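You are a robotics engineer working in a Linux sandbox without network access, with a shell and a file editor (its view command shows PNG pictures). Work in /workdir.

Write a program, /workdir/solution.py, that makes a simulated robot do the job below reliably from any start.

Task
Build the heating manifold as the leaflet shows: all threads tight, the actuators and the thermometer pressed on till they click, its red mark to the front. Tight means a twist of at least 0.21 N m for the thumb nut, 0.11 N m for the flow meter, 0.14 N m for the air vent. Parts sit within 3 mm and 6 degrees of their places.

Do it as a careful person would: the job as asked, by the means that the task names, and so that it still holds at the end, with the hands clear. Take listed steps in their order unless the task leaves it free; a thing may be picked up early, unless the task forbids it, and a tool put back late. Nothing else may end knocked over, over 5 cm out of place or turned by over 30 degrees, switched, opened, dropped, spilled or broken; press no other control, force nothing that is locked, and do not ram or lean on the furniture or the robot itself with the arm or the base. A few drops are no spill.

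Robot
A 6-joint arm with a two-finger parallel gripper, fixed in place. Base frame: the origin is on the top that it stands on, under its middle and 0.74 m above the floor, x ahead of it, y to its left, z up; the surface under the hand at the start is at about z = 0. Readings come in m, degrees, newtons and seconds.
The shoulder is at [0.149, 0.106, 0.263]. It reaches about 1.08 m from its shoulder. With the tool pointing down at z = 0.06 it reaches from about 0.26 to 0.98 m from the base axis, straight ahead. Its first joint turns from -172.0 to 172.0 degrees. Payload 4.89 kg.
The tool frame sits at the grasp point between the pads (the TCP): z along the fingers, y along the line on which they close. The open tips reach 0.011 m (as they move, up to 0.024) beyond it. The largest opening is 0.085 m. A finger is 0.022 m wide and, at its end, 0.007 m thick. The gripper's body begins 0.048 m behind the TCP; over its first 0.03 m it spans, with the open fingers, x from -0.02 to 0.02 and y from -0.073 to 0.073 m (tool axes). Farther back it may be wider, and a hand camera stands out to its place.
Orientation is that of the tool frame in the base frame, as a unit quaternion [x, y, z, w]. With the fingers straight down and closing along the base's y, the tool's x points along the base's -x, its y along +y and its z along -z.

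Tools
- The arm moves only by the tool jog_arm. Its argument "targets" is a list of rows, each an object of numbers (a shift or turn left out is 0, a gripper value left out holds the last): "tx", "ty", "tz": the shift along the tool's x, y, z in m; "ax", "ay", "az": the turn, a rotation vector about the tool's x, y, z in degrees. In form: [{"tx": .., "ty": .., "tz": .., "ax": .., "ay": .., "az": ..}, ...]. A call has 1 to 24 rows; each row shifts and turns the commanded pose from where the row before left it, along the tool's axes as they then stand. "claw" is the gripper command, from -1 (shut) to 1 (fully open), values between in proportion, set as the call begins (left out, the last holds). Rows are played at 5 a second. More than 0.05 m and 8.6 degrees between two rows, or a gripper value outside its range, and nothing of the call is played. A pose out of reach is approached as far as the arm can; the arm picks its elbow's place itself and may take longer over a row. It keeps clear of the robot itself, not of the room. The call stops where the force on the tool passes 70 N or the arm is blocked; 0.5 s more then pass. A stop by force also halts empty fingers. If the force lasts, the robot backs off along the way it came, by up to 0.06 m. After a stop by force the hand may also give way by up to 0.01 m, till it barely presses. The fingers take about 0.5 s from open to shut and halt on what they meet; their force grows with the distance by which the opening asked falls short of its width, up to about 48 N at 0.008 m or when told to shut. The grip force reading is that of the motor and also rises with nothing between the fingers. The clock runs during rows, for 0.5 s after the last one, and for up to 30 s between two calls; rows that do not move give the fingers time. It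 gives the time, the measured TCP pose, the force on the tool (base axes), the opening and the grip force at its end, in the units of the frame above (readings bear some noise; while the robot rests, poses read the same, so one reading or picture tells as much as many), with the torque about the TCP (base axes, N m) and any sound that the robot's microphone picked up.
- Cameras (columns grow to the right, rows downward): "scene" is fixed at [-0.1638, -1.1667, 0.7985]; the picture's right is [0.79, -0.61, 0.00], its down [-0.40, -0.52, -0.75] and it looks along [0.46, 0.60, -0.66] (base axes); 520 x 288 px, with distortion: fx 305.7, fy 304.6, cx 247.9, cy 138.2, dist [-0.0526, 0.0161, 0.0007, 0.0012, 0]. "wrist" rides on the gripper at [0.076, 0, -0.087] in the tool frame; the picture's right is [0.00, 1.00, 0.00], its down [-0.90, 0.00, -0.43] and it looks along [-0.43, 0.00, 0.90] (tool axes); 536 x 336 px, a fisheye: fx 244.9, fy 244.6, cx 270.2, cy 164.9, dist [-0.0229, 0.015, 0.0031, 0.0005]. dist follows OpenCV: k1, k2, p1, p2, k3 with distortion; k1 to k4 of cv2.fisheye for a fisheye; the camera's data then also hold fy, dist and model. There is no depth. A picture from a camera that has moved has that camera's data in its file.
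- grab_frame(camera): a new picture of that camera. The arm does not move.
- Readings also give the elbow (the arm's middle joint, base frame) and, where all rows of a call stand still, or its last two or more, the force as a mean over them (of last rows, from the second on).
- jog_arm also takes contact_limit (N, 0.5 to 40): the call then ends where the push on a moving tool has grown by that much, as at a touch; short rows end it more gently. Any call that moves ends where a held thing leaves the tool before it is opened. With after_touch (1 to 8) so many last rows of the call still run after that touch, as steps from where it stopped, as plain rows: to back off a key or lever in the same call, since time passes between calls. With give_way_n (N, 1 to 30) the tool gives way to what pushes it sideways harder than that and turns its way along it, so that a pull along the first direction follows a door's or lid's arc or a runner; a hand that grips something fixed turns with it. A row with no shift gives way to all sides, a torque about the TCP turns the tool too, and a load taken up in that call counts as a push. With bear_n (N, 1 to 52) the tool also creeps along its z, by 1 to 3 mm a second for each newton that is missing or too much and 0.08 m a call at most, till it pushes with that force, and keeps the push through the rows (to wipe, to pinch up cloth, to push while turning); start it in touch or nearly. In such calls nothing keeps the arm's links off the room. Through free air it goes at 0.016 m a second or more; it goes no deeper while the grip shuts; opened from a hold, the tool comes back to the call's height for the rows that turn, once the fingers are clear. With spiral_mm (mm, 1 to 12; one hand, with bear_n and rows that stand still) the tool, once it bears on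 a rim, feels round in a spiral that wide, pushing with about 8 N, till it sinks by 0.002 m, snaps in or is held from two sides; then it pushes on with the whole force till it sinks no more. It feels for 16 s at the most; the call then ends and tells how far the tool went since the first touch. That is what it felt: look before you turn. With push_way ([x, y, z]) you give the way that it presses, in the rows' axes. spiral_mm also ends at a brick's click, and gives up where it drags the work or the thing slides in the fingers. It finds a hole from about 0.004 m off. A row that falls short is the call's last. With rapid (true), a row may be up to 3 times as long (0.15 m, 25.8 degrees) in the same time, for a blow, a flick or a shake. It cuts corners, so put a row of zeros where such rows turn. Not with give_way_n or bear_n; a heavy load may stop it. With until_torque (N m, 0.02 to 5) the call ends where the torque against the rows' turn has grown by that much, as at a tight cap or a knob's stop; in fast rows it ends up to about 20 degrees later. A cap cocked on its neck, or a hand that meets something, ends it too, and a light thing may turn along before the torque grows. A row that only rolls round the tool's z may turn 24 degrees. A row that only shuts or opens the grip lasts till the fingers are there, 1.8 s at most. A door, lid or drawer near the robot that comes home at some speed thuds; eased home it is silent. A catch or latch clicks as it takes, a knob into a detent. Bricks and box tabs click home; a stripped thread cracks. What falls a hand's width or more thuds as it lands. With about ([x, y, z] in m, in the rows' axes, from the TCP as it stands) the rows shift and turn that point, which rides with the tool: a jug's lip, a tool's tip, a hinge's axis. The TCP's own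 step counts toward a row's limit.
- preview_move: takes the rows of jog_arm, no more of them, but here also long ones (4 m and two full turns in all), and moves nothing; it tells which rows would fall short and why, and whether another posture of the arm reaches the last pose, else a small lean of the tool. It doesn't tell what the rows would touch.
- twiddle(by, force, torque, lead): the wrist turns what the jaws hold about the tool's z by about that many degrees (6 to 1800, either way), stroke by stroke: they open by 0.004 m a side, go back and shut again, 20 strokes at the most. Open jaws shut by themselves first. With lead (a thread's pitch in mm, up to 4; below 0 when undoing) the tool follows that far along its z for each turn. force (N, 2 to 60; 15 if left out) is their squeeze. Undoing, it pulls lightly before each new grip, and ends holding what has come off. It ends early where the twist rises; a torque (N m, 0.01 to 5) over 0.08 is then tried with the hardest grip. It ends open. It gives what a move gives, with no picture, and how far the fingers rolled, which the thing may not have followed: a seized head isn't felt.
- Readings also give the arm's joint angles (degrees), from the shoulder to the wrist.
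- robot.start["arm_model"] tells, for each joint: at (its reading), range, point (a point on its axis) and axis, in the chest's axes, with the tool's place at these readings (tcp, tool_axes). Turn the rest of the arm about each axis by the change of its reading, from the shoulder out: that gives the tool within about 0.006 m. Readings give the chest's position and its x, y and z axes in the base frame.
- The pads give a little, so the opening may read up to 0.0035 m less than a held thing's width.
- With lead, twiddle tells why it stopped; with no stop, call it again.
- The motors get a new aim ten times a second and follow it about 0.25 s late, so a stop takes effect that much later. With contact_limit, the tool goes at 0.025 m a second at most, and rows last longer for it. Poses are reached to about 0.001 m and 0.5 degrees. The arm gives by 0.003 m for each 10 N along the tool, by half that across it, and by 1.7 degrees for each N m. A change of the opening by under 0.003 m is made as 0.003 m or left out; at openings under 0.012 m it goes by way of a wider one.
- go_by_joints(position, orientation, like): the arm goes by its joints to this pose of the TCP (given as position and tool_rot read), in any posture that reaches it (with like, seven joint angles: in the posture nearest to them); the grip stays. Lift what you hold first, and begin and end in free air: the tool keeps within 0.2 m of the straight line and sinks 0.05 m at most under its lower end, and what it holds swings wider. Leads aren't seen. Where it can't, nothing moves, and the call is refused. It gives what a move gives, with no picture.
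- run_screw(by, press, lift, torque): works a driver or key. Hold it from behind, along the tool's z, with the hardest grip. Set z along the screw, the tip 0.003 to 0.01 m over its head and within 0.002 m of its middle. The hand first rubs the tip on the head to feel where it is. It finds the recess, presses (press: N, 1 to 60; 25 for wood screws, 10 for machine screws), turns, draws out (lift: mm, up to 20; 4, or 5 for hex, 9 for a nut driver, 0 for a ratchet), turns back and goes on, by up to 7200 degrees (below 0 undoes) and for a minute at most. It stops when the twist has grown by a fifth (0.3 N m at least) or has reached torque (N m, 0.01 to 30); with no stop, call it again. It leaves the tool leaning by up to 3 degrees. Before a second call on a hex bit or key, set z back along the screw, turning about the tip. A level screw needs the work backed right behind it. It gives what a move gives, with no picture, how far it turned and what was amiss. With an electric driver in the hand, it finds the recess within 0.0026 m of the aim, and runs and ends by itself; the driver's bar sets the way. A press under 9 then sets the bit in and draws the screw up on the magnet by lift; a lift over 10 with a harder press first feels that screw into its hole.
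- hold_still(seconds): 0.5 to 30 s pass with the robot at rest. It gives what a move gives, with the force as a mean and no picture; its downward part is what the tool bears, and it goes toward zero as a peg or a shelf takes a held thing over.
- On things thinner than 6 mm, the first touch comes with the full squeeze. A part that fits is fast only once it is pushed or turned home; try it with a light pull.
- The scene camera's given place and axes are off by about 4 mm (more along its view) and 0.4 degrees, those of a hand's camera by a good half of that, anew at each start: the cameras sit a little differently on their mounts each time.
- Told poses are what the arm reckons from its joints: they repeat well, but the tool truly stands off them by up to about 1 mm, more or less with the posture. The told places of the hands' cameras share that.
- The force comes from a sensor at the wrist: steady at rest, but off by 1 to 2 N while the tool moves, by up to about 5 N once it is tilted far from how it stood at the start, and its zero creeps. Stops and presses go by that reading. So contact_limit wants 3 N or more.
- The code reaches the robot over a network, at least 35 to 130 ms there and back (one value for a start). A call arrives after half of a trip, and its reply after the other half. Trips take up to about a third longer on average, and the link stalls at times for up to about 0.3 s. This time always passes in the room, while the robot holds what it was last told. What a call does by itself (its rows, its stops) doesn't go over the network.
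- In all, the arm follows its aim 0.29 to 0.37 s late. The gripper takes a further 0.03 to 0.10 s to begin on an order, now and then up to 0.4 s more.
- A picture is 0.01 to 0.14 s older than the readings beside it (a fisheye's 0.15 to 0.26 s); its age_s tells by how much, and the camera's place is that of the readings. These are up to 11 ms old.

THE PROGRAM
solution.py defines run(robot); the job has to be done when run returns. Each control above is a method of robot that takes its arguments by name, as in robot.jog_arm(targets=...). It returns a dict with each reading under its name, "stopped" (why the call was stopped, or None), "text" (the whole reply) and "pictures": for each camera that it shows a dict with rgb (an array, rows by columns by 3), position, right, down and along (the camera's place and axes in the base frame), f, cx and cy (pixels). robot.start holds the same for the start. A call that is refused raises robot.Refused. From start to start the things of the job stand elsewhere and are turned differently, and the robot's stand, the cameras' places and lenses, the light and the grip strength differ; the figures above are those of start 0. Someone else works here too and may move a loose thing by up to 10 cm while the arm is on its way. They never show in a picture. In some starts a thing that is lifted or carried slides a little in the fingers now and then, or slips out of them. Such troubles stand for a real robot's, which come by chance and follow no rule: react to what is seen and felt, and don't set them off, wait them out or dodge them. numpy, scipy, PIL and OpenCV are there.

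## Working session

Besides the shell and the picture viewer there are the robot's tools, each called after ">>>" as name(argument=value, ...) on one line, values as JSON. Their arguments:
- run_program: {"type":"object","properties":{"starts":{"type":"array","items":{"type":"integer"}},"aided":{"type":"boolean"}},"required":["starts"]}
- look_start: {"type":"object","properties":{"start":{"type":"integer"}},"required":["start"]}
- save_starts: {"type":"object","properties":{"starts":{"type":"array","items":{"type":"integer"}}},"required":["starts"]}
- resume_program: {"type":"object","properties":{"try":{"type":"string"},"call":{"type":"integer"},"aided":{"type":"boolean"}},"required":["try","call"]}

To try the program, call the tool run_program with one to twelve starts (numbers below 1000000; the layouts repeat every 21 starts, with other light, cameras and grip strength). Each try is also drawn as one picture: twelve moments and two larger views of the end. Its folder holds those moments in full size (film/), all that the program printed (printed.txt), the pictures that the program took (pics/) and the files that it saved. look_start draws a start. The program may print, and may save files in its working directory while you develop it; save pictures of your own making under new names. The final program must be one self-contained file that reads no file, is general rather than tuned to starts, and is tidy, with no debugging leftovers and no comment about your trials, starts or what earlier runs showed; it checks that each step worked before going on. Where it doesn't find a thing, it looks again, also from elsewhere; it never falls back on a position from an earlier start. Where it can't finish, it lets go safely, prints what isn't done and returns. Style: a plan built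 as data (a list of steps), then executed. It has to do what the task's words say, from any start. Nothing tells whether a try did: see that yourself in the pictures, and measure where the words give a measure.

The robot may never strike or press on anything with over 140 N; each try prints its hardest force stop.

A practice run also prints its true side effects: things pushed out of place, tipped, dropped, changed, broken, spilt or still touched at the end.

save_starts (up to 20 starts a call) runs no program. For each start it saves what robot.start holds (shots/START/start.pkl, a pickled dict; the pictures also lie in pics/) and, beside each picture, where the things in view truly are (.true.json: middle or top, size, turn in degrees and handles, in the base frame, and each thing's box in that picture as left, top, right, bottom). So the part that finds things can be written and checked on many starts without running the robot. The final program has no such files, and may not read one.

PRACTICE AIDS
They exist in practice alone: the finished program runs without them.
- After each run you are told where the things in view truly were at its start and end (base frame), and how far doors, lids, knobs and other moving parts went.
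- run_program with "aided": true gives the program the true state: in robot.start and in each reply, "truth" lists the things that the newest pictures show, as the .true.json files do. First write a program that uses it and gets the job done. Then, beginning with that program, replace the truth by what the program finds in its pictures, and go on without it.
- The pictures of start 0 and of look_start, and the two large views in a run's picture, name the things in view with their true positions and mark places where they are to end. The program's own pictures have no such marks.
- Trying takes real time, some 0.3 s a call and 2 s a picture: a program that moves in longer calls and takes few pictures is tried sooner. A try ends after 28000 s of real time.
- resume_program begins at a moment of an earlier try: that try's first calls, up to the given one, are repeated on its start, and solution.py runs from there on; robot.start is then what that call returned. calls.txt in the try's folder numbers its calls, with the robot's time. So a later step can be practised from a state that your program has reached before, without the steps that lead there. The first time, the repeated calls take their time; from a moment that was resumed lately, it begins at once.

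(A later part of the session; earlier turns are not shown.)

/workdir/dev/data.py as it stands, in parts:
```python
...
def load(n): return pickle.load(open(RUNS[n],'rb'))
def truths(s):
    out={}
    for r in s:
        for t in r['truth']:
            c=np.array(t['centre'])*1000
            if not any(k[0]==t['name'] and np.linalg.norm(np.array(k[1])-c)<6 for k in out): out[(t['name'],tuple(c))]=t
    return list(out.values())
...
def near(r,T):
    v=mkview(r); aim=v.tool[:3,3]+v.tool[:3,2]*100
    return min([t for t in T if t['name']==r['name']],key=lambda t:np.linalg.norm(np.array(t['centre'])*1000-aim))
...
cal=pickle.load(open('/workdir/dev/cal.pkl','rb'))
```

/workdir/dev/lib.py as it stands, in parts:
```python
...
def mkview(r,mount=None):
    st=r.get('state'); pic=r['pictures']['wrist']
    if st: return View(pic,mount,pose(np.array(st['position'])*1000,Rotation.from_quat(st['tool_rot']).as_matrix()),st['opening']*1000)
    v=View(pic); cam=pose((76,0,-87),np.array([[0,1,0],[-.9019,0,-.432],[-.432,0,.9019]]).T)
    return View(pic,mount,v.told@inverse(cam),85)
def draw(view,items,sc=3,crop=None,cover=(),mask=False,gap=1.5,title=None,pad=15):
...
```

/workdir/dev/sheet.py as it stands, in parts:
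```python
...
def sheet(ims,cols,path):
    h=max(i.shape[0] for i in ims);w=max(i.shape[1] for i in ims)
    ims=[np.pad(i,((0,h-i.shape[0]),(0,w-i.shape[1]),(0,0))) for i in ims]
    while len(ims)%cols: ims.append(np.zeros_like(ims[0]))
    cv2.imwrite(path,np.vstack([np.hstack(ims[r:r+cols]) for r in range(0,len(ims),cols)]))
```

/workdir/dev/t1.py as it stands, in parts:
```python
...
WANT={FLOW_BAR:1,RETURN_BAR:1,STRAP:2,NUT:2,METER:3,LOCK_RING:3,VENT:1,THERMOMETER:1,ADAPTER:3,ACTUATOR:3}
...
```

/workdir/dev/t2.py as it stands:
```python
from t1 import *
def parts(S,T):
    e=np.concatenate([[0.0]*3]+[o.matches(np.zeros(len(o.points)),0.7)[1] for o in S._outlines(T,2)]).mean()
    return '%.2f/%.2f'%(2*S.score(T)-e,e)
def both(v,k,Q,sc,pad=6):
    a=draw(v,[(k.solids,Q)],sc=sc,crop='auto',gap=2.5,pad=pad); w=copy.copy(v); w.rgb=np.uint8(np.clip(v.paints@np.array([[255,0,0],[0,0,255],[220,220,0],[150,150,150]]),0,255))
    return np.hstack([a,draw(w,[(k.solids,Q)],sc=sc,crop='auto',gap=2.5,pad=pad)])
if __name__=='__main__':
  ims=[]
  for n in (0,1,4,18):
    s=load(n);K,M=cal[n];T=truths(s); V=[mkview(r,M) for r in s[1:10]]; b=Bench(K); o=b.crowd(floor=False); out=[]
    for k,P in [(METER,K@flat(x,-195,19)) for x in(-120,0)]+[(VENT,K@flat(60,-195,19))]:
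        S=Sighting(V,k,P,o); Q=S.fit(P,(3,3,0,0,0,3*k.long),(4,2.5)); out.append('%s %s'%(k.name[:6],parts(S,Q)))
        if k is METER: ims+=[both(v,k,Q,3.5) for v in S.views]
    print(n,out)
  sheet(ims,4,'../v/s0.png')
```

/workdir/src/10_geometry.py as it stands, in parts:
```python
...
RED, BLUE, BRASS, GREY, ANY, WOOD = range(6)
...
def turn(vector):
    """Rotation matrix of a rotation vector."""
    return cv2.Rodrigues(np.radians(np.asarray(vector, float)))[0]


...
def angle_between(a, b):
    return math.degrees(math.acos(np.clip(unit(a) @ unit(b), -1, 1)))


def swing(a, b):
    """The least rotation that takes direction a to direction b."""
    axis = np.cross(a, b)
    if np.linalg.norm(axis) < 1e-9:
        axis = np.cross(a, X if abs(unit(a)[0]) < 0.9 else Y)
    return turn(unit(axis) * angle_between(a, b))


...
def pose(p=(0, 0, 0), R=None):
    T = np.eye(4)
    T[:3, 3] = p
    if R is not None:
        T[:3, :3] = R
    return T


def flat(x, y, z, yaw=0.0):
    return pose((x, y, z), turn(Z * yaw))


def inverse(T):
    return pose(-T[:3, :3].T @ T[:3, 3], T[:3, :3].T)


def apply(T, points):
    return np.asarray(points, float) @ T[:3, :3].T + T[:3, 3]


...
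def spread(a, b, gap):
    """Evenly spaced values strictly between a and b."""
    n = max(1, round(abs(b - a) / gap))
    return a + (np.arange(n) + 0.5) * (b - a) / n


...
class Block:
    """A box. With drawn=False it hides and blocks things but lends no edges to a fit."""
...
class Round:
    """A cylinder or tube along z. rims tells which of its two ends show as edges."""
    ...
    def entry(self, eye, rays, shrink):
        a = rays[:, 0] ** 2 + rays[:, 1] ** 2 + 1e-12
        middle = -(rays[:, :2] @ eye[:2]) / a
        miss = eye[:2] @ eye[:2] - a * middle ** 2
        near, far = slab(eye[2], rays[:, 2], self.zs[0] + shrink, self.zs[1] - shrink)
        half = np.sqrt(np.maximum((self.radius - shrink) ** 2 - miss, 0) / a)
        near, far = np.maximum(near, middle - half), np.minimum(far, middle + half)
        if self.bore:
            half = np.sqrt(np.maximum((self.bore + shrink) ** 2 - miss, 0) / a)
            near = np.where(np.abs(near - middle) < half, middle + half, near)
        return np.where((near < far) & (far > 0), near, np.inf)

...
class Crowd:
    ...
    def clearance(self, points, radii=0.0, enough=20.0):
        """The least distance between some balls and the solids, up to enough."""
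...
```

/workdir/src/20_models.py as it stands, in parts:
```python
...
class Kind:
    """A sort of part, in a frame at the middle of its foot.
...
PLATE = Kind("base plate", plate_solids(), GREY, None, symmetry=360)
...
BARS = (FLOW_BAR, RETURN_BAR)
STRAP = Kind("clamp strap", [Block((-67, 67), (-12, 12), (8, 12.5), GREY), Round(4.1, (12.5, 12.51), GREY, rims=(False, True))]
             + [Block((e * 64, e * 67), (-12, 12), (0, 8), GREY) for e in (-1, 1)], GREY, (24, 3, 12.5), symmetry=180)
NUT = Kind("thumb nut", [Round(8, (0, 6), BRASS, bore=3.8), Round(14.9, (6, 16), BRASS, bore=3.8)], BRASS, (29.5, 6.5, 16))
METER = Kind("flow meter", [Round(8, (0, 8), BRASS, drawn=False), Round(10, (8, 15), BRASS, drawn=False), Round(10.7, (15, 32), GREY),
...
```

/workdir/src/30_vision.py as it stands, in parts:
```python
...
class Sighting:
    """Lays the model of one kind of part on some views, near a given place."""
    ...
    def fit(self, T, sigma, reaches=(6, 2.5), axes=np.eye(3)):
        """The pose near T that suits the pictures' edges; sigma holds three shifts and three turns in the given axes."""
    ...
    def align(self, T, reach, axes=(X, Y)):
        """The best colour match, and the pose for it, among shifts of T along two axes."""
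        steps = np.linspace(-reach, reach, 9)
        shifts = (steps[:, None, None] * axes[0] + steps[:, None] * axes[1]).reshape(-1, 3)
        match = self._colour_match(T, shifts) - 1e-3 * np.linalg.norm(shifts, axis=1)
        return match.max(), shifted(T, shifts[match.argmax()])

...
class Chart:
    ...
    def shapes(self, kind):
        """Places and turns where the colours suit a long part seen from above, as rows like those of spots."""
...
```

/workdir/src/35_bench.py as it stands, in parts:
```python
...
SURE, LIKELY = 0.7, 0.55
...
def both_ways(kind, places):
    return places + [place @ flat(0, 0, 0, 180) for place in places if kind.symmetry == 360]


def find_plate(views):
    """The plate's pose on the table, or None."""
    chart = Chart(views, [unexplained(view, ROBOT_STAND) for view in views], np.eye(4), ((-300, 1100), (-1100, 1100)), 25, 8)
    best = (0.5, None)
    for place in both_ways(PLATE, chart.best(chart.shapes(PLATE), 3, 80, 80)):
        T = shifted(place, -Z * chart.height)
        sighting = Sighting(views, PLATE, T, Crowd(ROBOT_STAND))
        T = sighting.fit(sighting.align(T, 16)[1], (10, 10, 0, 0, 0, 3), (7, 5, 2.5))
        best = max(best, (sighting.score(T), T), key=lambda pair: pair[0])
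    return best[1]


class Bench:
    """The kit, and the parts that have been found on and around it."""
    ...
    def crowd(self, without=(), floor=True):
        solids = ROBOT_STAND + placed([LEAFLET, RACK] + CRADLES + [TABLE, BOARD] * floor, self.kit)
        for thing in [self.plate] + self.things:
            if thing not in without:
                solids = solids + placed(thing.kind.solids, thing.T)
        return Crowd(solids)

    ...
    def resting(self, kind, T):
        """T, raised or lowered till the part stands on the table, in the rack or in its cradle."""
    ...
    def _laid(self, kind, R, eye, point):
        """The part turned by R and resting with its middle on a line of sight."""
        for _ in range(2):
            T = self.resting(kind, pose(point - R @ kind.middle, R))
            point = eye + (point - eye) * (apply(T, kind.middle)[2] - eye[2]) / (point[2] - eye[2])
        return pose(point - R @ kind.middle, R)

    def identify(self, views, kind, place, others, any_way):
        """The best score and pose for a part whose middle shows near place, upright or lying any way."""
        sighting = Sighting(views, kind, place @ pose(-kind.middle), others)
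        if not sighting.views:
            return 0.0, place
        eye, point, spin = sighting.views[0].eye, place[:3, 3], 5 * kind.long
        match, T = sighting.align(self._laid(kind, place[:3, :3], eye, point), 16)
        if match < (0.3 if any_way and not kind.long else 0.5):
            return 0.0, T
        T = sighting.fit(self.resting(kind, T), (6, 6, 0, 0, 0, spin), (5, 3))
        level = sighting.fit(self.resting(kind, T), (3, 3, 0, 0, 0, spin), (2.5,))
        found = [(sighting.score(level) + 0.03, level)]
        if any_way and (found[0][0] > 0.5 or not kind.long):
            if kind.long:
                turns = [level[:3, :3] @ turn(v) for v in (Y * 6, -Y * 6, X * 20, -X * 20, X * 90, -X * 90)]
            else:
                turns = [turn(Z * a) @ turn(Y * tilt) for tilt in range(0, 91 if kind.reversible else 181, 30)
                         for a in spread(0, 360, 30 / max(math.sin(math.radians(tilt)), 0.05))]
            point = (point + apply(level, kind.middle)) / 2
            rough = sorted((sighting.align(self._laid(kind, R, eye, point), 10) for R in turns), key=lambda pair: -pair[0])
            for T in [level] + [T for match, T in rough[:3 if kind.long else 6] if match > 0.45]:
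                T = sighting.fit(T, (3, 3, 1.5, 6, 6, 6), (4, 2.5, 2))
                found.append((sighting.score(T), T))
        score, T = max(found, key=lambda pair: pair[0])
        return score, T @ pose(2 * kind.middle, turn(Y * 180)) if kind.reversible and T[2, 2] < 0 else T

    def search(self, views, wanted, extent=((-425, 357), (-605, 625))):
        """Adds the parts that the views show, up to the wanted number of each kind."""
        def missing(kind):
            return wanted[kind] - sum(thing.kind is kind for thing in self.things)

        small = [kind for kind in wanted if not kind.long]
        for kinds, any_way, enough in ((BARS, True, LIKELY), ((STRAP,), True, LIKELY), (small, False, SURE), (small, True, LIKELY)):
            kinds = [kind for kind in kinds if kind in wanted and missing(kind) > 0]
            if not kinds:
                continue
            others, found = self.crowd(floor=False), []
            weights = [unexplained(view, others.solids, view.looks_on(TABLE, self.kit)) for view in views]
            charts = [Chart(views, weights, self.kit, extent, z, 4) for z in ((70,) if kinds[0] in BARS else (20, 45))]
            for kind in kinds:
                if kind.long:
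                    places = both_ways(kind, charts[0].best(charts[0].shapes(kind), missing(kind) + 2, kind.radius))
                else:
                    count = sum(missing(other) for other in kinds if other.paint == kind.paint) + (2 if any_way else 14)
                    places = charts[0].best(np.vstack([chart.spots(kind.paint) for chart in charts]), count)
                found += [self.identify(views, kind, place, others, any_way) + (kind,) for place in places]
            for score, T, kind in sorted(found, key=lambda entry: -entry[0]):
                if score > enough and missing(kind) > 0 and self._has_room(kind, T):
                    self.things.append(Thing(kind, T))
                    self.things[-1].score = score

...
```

View /workdir/v/s0.png

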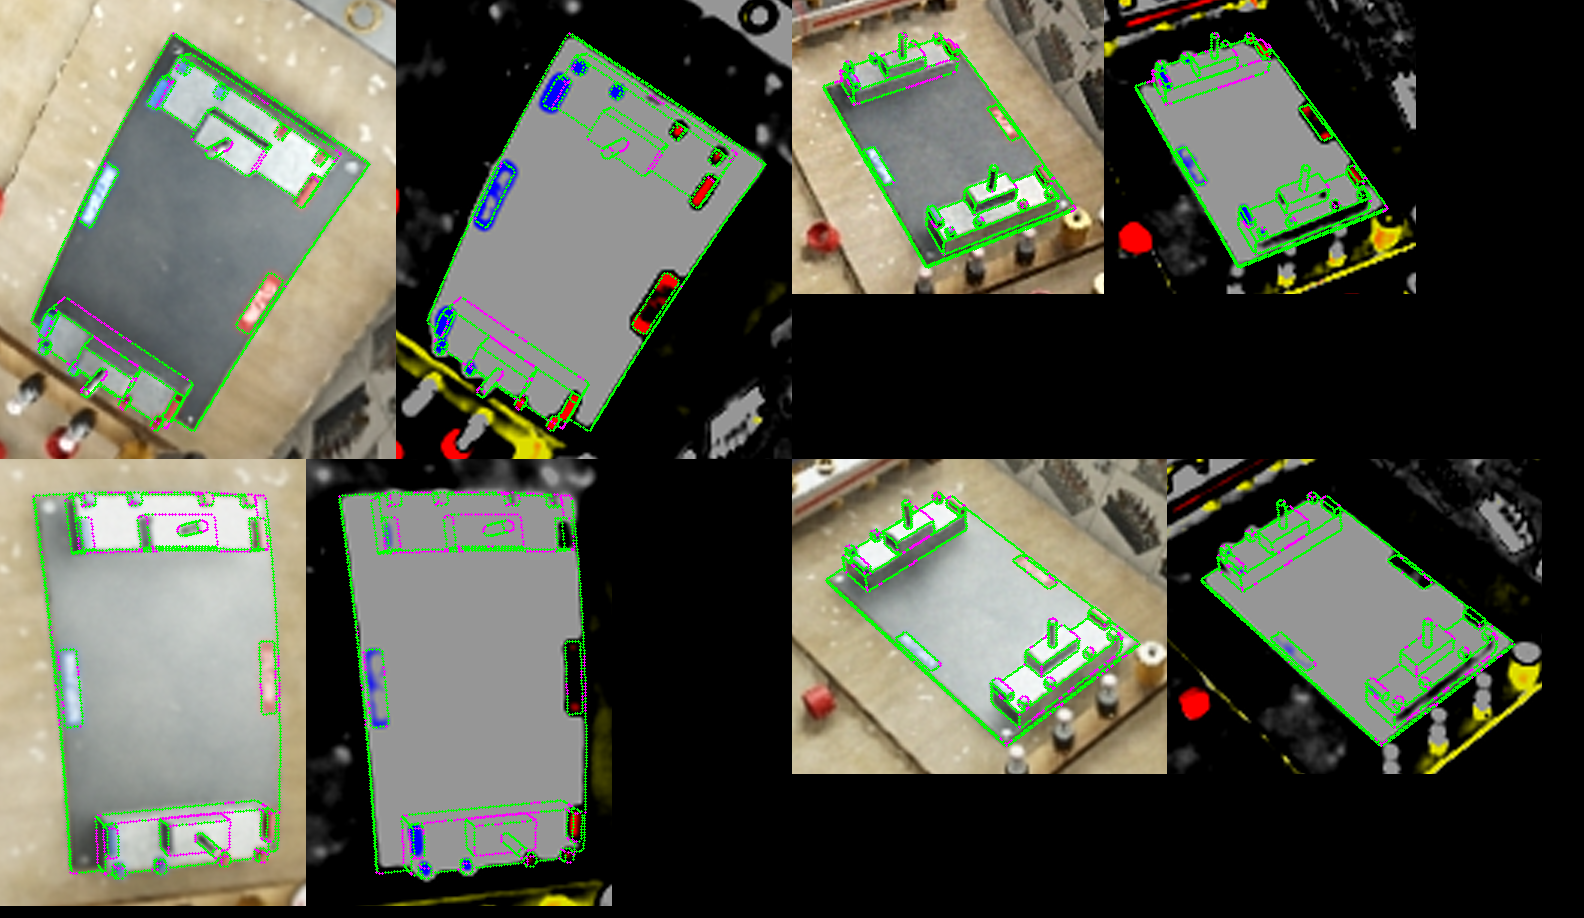

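```bash
cd /workdir && python - <<'E'
p='src/35_bench.py'; s=open(p).read()
a=s.index('    def identify'); b=s.index('    def search')
s=s[:a]+'''    def identify(self, views, kind, place, others, any_way):
        """The best score and pose for a part whose middle shows near place: upright, turned as place is, or any way."""
        sighting = Sighting(views, kind, place @ pose(-kind.middle), others)
        if not sighting.views:
            return 0.0, place
        eye, point, R, spin = sighting.views[0].eye, place[:3, 3], place[:3, :3], 5 * kind.long
        match, T = sighting.align(self._laid(kind, swing(R[:, 2], Z) @ R, eye, point), 16)
        if match < (0.25 if any_way else 0.5):
            return 0.0, T
        T = sighting.fit(self.resting(kind, T), (6, 6, 0, 0, 0, spin), (5, 3))
        level = sighting.fit(self.resting(kind, T), (3, 3, 0, 0, 0, spin), (2.5,))
        found = [(sighting.score(level) + 0.02, level)]
        if any_way and (found[0][0] > 0.48 or not kind.long):
            if kind.long:
                turns = [level[:3, :3] @ turn(v) for v in (Y * 6, -Y * 6, X * 15, -X * 15, X * 90, -X * 90)]
            else:
                turns = [turn(Z * a) @ turn(Y * tilt) for tilt in range(20, 91 if kind.reversible else 181, 23)
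                         for a in spread(0, 360, 30 / max(math.sin(math.radians(tilt)), 0.05))]
            point = (point + apply(level, kind.middle)) / 2
            rough = sorted((sighting.align(self._laid(kind, R, eye, point), 10) for R in turns), key=lambda pair: -pair[0])
            for T in [level, place @ pose(-kind.middle)] + [T for match, T in rough[:3 if kind.long else 6] if match > 0.45]:
                T = sighting.fit(T, (3, 3, 1.5, 6, 6, 6), (5, 3, 2))
                T = sighting.fit(T, (3, 3, 1.5, 6, 6, 6), (3, 2))
                sunk = self.resting(kind, T)[2, 3] - T[2, 3]
                found.append((sighting.score(T) - 0.01 * np.clip(abs(sunk) - 3, 0, 6), T))
        score, T = max(found, key=lambda pair: pair[0])
        return score, T @ pose(2 * kind.middle, turn(Y * 180)) if kind.reversible and T[2, 2] < 0 else T

    def refresh(self, thing, views):
        """Fits a loose part anew. False if the views don't show it there."""
        others, place = self.crowd(without=[thing], floor=False), thing.T @ pose(thing.kind.middle)
        places = both_ways(thing.kind, [place]) if thing.kind.long else [place]
        score, T = max((self.identify(views, thing.kind, p, others, True) for p in places), key=lambda pair: pair[0])
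        thing.score = score
        if score > LIKELY:
            thing.T = T
        return score > LIKELY

'''+s[b:]
s=s.replace("chart.shapes(PLATE), 3, 80, 80","chart.shapes(PLATE), 6, 80, 80")
open(p,'w').write(s)
E
cd dev; cat > t6.py <<'E'
from t1 import *
KIND={k.name:k for k in WANT}
for n in map(int,sys.argv[1:]):
    s=load(n);K,M=cal[n];T=truths(s); V=[mkview(r,M) for r in s[1:10]]; b=Bench(K); b.search(V,WANT); out=[]; t0=time.time()
    for r in s[10:]:
        t=near(r,T); c=np.array(t['centre'])*1000; th=min([x for x in b.things if x.kind.name==r['name']],key=lambda x:np.linalg.norm(x.middle-c)); old=th.middle
        ok=b.refresh(th,[mkview(r,M)]); P=apply(th.T,th.kind.skin)[:,2]
        e=np.array([P.min(),P.max()])-np.array(t['foot_top_z'])*1000
        if th.tilt>1 or t['tilt'] or th.score<0.72 or np.linalg.norm(th.middle-old)>1.3: out.append('%s %.2f t%.0f/%.0f m%.1f z%.0f,%.0f'%(r['name'][:6],th.score,th.tilt,t['tilt'],np.linalg.norm(th.middle-old),*e))
    print(n,'%.1f'%((time.time()-t0)/len(s[10:])),' | '.join(out))
E
python t6.py 0 4 9 15 1 2 & cd /workdir/dev; sleep 1; python t6.py 3 6 7 11 17 18 19 > /tmp/o2; wait; cat /tmp/o2
```

```text
0 0.3 clamp  0.80 t19/6 m3.1 z-1,2 | clamp  0.83 t13/0 m1.9 z-4,1 | return 0.65 t0/0 m1.4 z-0,2 | flow b 0.70 t0/0 m0.4 z0,-0 | adapte 0.71 t0/0 m0.3 z0,0 | thumb  0.82 t5/0 m1.0 z-2,0 | adapte 0.72 t0/0 m0.8 z0,0 | thumb  0.85 t20/18 m5.5 z2,-0
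4 0.3 clamp  0.85 t6/6 m0.5 z-0,0 | clamp  0.86 t12/0 m1.8 z-4,2 | return 0.69 t0/0 m0.2 z0,2 | flow b 0.71 t0/0 m0.4 z0,-0 | lock r 0.79 t29/29 m0.6 z3,-3 | thumb  0.85 t68/68 m1.5 z7,-4 | adapte 0.68 t37/33 m0.5 z3,-6 | thumb  0.82 t4/0 m1.1 z-1,0 | valve  0.79 t0/0 m1.4 z-0,-0
9 0.3 clamp  0.80 t14/5 m1.7 z-2,2 | return 0.71 t0/0 m0.8 z0,2 | flow b 0.70 t0/0 m2.2 z-0,-0 | clamp  0.79 t6/5 m0.2 z-1,1 | thumb  0.77 t3/0 m2.1 z-2,-1 | adapte 0.65 t2/0 m1.6 z-2,-1 | adapte 0.65 t3/0 m2.4 z-3,-1 | adapte 0.64 t41/0 m12.6 z-1,22 | lock r 0.80 t87/90 m5.5 z3,-3
15 0.3 clamp  0.85 t5/5 m0.6 z1,1 | clamp  0.86 t5/5 m1.1 z1,-0 | return 0.69 t0/0 m1.1 z-0,2 | flow b 0.71 t0/0 m0.2 z0,-0 | adapte 0.68 t0/0 m0.2 z0,0 | lock r 0.83 t86/90 m2.2 z4,-2 | thumb  0.82 t5/0 m1.8 z-2,-0 | adapte 0.70 t3/0 m1.4 z-1,1 | adapte 0.71 t4/0 m3.4 z1,4
1 0.3 clamp  0.87 t7/5 m0.7 z1,2 | clamp  0.88 t9/0 m0.5 z-2,2 | return 0.63 t0/0 m0.5 z0,2 | flow b 0.66 t0/0 m1.4 z-0,-0 | lock r 0.81 t90/90 m1.2 z6,-7 | thumb  0.79 t6/0 m1.6 z-2,0
2 0.3 clamp  0.78 t10/5 m1.6 z-2,0 | clamp  0.86 t8/0 m1.6 z-3,1 | return 0.69 t0/0 m0.3 z0,2 | flow b 0.71 t0/0 m0.4 z0,-0 | lock r 0.81 t0/0 m1.6 z0,0 | adapte 0.61 t33/23 m0.6 z-0,-1 | valve  0.78 t0/0 m2.2 z0,-0
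3 0.3 clamp  0.86 t16/5 m1.0 z-2,4 | clamp  0.87 t13/0 m1.4 z-3,2 | return 0.67 t0/0 m0.3 z0,2 | flow b 0.69 t0/0 m0.2 z0,-0 | lock r 0.80 t90/90 m0.9 z1,-6 | thumb  0.80 t27/0 m3.0 z-2,7 | lock r 0.81 t0/0 m1.3 z0,0 | valve  0.79 t0/0 m1.3 z-0,-0
6 0.3 clamp  0.81 t0/0 m2.1 z0,-0 | clamp  0.89 t10/0 m1.7 z-3,1 | return 0.66 t0/0 m0.6 z0,2 | flow b 0.69 t0/0 m0.1 z0,-0 | adapte 0.74 t1/0 m0.4 z-0,1 | lock r 0.76 t40/33 m1.1 z1,-1 | lock r 0.84 t0/0 m1.3 z0,0 | adapte 0.77 t28/26 m1.6 z0,-4
7 0.3 clamp  0.88 t9/8 m2.2 z3,1 | clamp  0.83 t12/0 m1.3 z-4,2 | return 0.67 t0/0 m0.3 z0,2 | flow b 0.63 t0/0 m0.2 z0,-0 | adapte 0.73 t1/0 m0.4 z-0,0 | adapte 0.68 t0/0 m0.4 z0,0
11 0.3 clamp  0.80 t19/5 m2.9 z-1,3 | clamp  0.90 t10/0 m1.7 z-3,1 | return 0.67 t0/0 m0.3 z0,2 | flow b 0.70 t0/0 m0.2 z0,-0 | adapte 0.68 t38/29 m1.0 z2,-5 | thumb  0.84 t60/58 m2.1 z7,-3 | adapte 0.73 t1/0 m1.0 z-1,-0
17 0.3 clamp  0.80 t8/5 m0.6 z-1,1 | clamp  0.85 t13/0 m1.2 z-3,2 | return 0.66 t0/0 m0.2 z0,2 | flow b 0.69 t0/0 m0.1 z0,-0 | adapte 0.60 t21/18 m0.9 z0,-3 | lock r 0.90 t87/90 m1.0 z7,-5 | thumb  0.84 t2/0 m2.4 z-2,-1
18 0.3 clamp  0.81 t19/5 m1.2 z-1,4 | clamp  0.83 t15/0 m1.4 z-3,3 | return 0.63 t0/0 m0.1 z0,2 | flow b 0.62 t0/0 m0.1 z0,-0 | lock r 0.80 t88/90 m1.2 z3,-3 | adapte 0.71 t0/0 m0.9 z0,0 | thumb  0.84 t4/0 m2.0 z-2,-1 | lock r 0.80 t84/90 m0.6 z2,-2
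19 0.3 clamp  0.85 t6/5 m0.7 z0,0 | clamp  0.84 t11/0 m1.4 z-2,2 | return 0.65 t0/0 m0.1 z0,2 | flow b 0.66 t0/0 m0.1 z0,-0 | adapte 0.72 t2/0 m0.8 z-1,0 | adapte 0.70 t0/0 m1.3 z0,0 | thumb  0.82 t0/90 m0.2 z18,-5 | valve  0.80 t0/0 m1.7 z-0,-0
```

```bash
cd /workdir/dev; cat > t7.py <<'E'
from t1 import *
from t2 import both,parts
KIND={k.name:k for k in WANT}; ims=[]
for n,names in ((0,['clamp strap']),(9,['adapter ring']),(19,['thumb nut']),(3,['thumb nut']),(2,['adapter ring'])):
    s=load(n);K,M=cal[n];T=truths(s); b=Bench(K)
    for r in s[10:]:
        if r['name'] not in names: continue
        t=near(r,T); c=np.array(t['centre'])*1000; k=KIND[r['name']]; v=mkview(r,M)
        if n==2 and not t['tilt']: continue
        sc,Q=b.identify([v],k,flat(*c,t['yaw']+90),b.crowd(floor=False),t['tilt']>0)
        print(n,r['name'],round(sc,2),t['tilt'],np.round(apply(inverse(K),c)))
        ims.append(np.vstack([draw(v,[(k.solids,Q)],sc=3 if k.long else 4,crop='auto',gap=2.5,pad=10),draw(v,[(k.solids,Q)],sc=3 if k.long else 4,crop='auto',gap=2500 if 0 else 2.5,pad=10)][:1]))
sheet(ims[:2],2,'../v/s1.png'); sheet(ims[2:],4,'../v/s0.png'); sheet([cv2.imread('../v/s1.png'),cv2.imread('../v/s0.png')],1,'../v/s0.png')
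E
python t7.py
```

```text
0 clamp strap 0.8 6 [ 61. 440.  13.]
0 clamp strap 0.83 0 [-84. 406.  19.]
9 adapter ring 0.64 0 [ -21. -275.   18.]
9 adapter ring 0.65 0 [ 164. -297.   18.]
9 adapter ring 0.63 0 [-162. -355.   18.]
19 thumb nut 0.83 0 [ 128. -261.   20.]
19 thumb nut 0.84 90 [ 186. -362.   14.]
3 thumb nut 0.73 0 [  56. -245.   20.]
3 thumb nut 0.82 0 [  -4. -262.   20.]
2 adapter ring 0.6 23 [-181. -328.   14.]
```

View /workdir/v/s0.png

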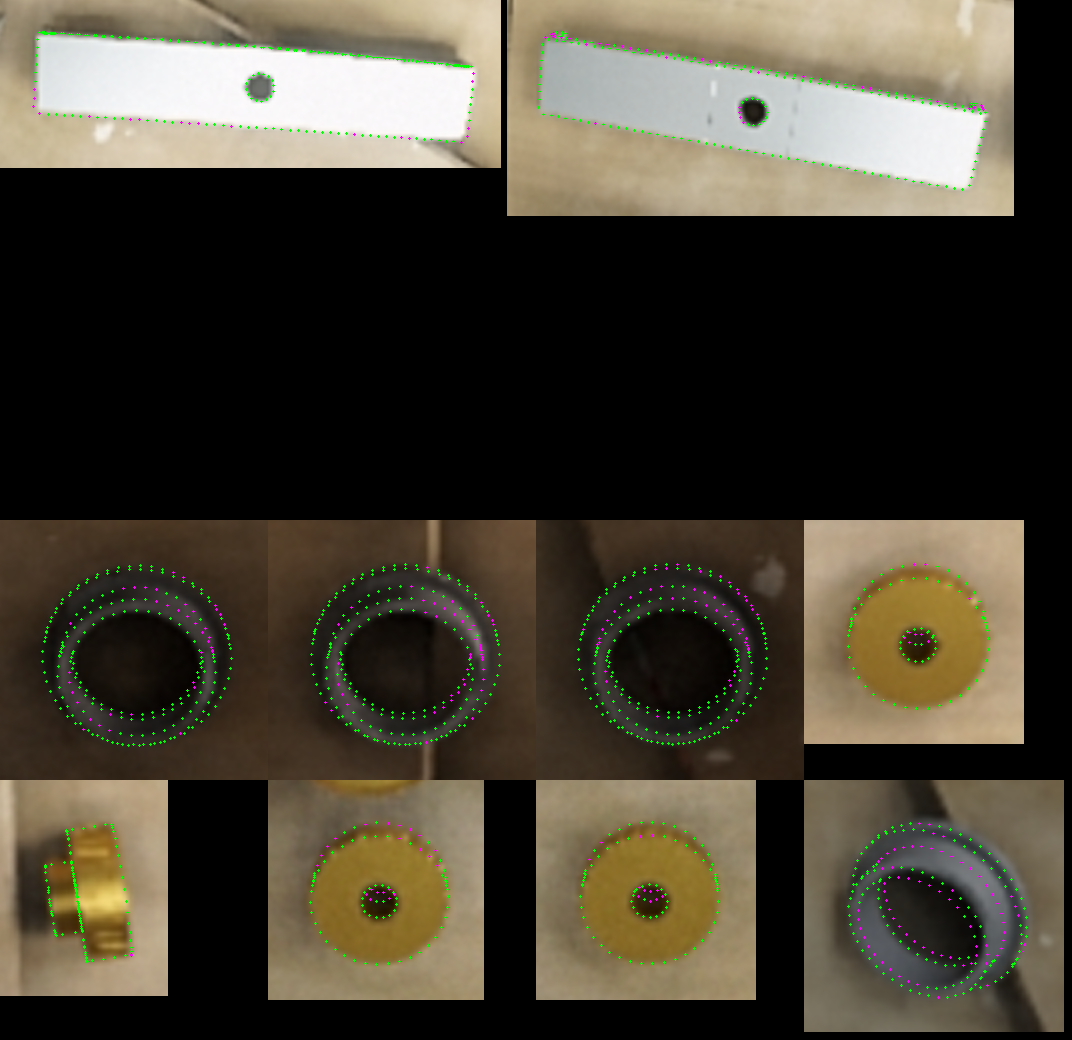

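```bash
cd /workdir && python - <<'E'
p='src/10_geometry.py'; s=open(p).read()
s=s.replace("        if self.bore:\n            half","        if self.bore and shrink >= 0:\n            half")
open(p,'w').write(s)
p='src/20_models.py'; s=open(p).read()
a=s.index('STRAP = Kind'); b=s.index('NUT = Kind')
s=s[:a]+'''STRAP = Kind("clamp strap", [Block((-67, 67), (-12, 12), (12.5, 12.5), GREY), Round(4.1, (12.5, 12.51), GREY, rims=(False, True)),
                             Block((-67, 67), (-12, 12), (8, 12.4), GREY, drawn=False)]
             + [Block((e * 64, e * 67), (-12, 12), (0, 8), drawn=False) for e in (-1, 1)], GREY, (24, 3, 12.5), symmetry=180)
'''+s[b:]
open(p,'w').write(s)
p='src/35_bench.py'; s=open(p).read()
s=s.replace('''                sunk = self.resting(kind, T)[2, 3] - T[2, 3]
                found.append((sighting.score(T) - 0.01 * np.clip(abs(sunk) - 3, 0, 6), T))
''','''                found.append((sighting.score(T) - self._oddness(kind, T, others), T))
''')
s=s.replace('''    def identify''','''    def _oddness(self, kind, T, others):
        """How much speaks against a part resting at T, other than upright."""
        points, tilt = apply(T, kind.skin), angle_between(T[:3, 2], Z)
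        if min(tilt, 180 - tilt if kind.reversible else 180) < (3 if kind.long else 12):
            return 0.15
        ground = self.ground(points)
        propped = np.ptp(ground) > 0 or others.clearance(points, enough=3) < 3
        afloat = abs(np.min(points[:, 2] - ground))
        return 0.01 * np.clip(afloat - 3, 0, 6) + (0.1 if not propped and min(abs(tilt - 90) - 15, 170 - tilt) > 0 else 0)

    def identify''')
open(p,'w').write(s)
E
cd dev; python t6.py 0 4 9 15 1 2 & cd /workdir/dev; sleep 1; python t6.py 3 6 7 11 17 18 19 > /tmp/o2; wait; cat /tmp/o2
```

```text
0 0.3 clamp  0.84 t9/6 m4.1 z1,1 | return 0.65 t0/0 m0.1 z0,2 | flow b 0.70 t0/0 m0.4 z0,-0 | thumb  0.85 t20/18 m5.5 z2,-0
4 0.3 clamp  0.85 t5/6 m1.8 z2,1 | return 0.69 t0/0 m0.2 z0,2 | flow b 0.71 t0/0 m0.4 z0,-0 | lock r 0.79 t29/29 m0.6 z3,-3 | thumb  0.74 t68/68 m2.5 z7,-4 | adapte 0.71 t37/33 m0.5 z3,-6 | valve  0.79 t0/0 m1.4 z-0,-0
9 0.3 clamp  0.84 t7/5 m1.7 z0,1 | return 0.71 t0/0 m0.8 z0,2 | flow b 0.69 t0/0 m0.8 z0,-0 | clamp  0.85 t6/5 m0.9 z-0,1 | lock r 0.80 t87/90 m5.5 z3,-3
15 0.3 clamp  0.84 t5/5 m0.7 z2,1 | clamp  0.84 t7/5 m3.8 z-1,1 | return 0.69 t0/0 m0.3 z0,2 | flow b 0.71 t0/0 m0.2 z0,-0 | adapte 0.71 t0/0 m0.2 z0,0 | lock r 0.83 t86/90 m2.0 z4,-1
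1 0.3 clamp  0.85 t10/5 m1.1 z-0,3 | return 0.63 t0/0 m0.5 z0,2 | flow b 0.66 t0/0 m0.3 z0,-0 | lock r 0.81 t90/90 m1.2 z6,-7
2 0.3 clamp  0.85 t6/5 m0.2 z1,1 | return 0.69 t0/0 m0.3 z0,2 | flow b 0.71 t0/0 m0.4 z0,-0 | lock r 0.81 t0/0 m1.6 z0,0 | adapte 0.64 t27/23 m1.2 z-0,-4
3 0.3 clamp  0.88 t7/5 m0.9 z0,2 | return 0.67 t0/0 m0.3 z0,2 | flow b 0.69 t0/0 m0.2 z0,-0 | lock r 0.80 t90/90 m0.9 z1,-6 | lock r 0.81 t0/0 m1.3 z0,0 | valve  0.79 t0/0 m1.3 z-0,-0
6 0.3 return 0.66 t0/0 m0.6 z0,2 | flow b 0.69 t0/0 m0.1 z0,-0 | lock r 0.76 t40/33 m1.1 z1,-1 | lock r 0.84 t0/0 m1.3 z0,0 | adapte 0.77 t28/26 m1.6 z0,-4
7 0.3 clamp  0.87 t7/8 m2.0 z2,0 | return 0.67 t0/0 m0.3 z0,2 | flow b 0.63 t0/0 m0.2 z0,-0 | adapte 0.70 t0/0 m0.4 z0,0
11 0.3 clamp  0.86 t7/5 m2.1 z1,0 | return 0.67 t0/0 m0.3 z0,2 | flow b 0.70 t0/0 m0.2 z0,-0 | adapte 0.71 t33/29 m1.1 z2,-6 | thumb  0.74 t60/58 m2.1 z7,-3
17 0.3 clamp  0.86 t6/5 m0.3 z-0,0 | return 0.66 t0/0 m0.2 z0,2 | flow b 0.69 t0/0 m0.1 z0,-0 | adapte 0.66 t21/18 m1.5 z2,-1 | lock r 0.90 t87/90 m1.0 z7,-5
18 0.3 clamp  0.85 t7/5 m0.7 z0,-1 | return 0.63 t0/0 m0.1 z0,2 | flow b 0.62 t0/0 m0.1 z0,-0 | lock r 0.80 t88/90 m1.2 z3,-3 | lock r 0.80 t84/90 m0.6 z2,-2
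19 0.3 clamp  0.86 t5/5 m1.6 z1,0 | return 0.65 t0/0 m0.1 z0,2 | flow b 0.66 t0/0 m0.1 z0,-0 | adapte 0.72 t0/0 m1.3 z0,0 | thumb  0.82 t0/90 m0.2 z18,-5 | valve  0.80 t0/0 m1.7 z-0,-0
```

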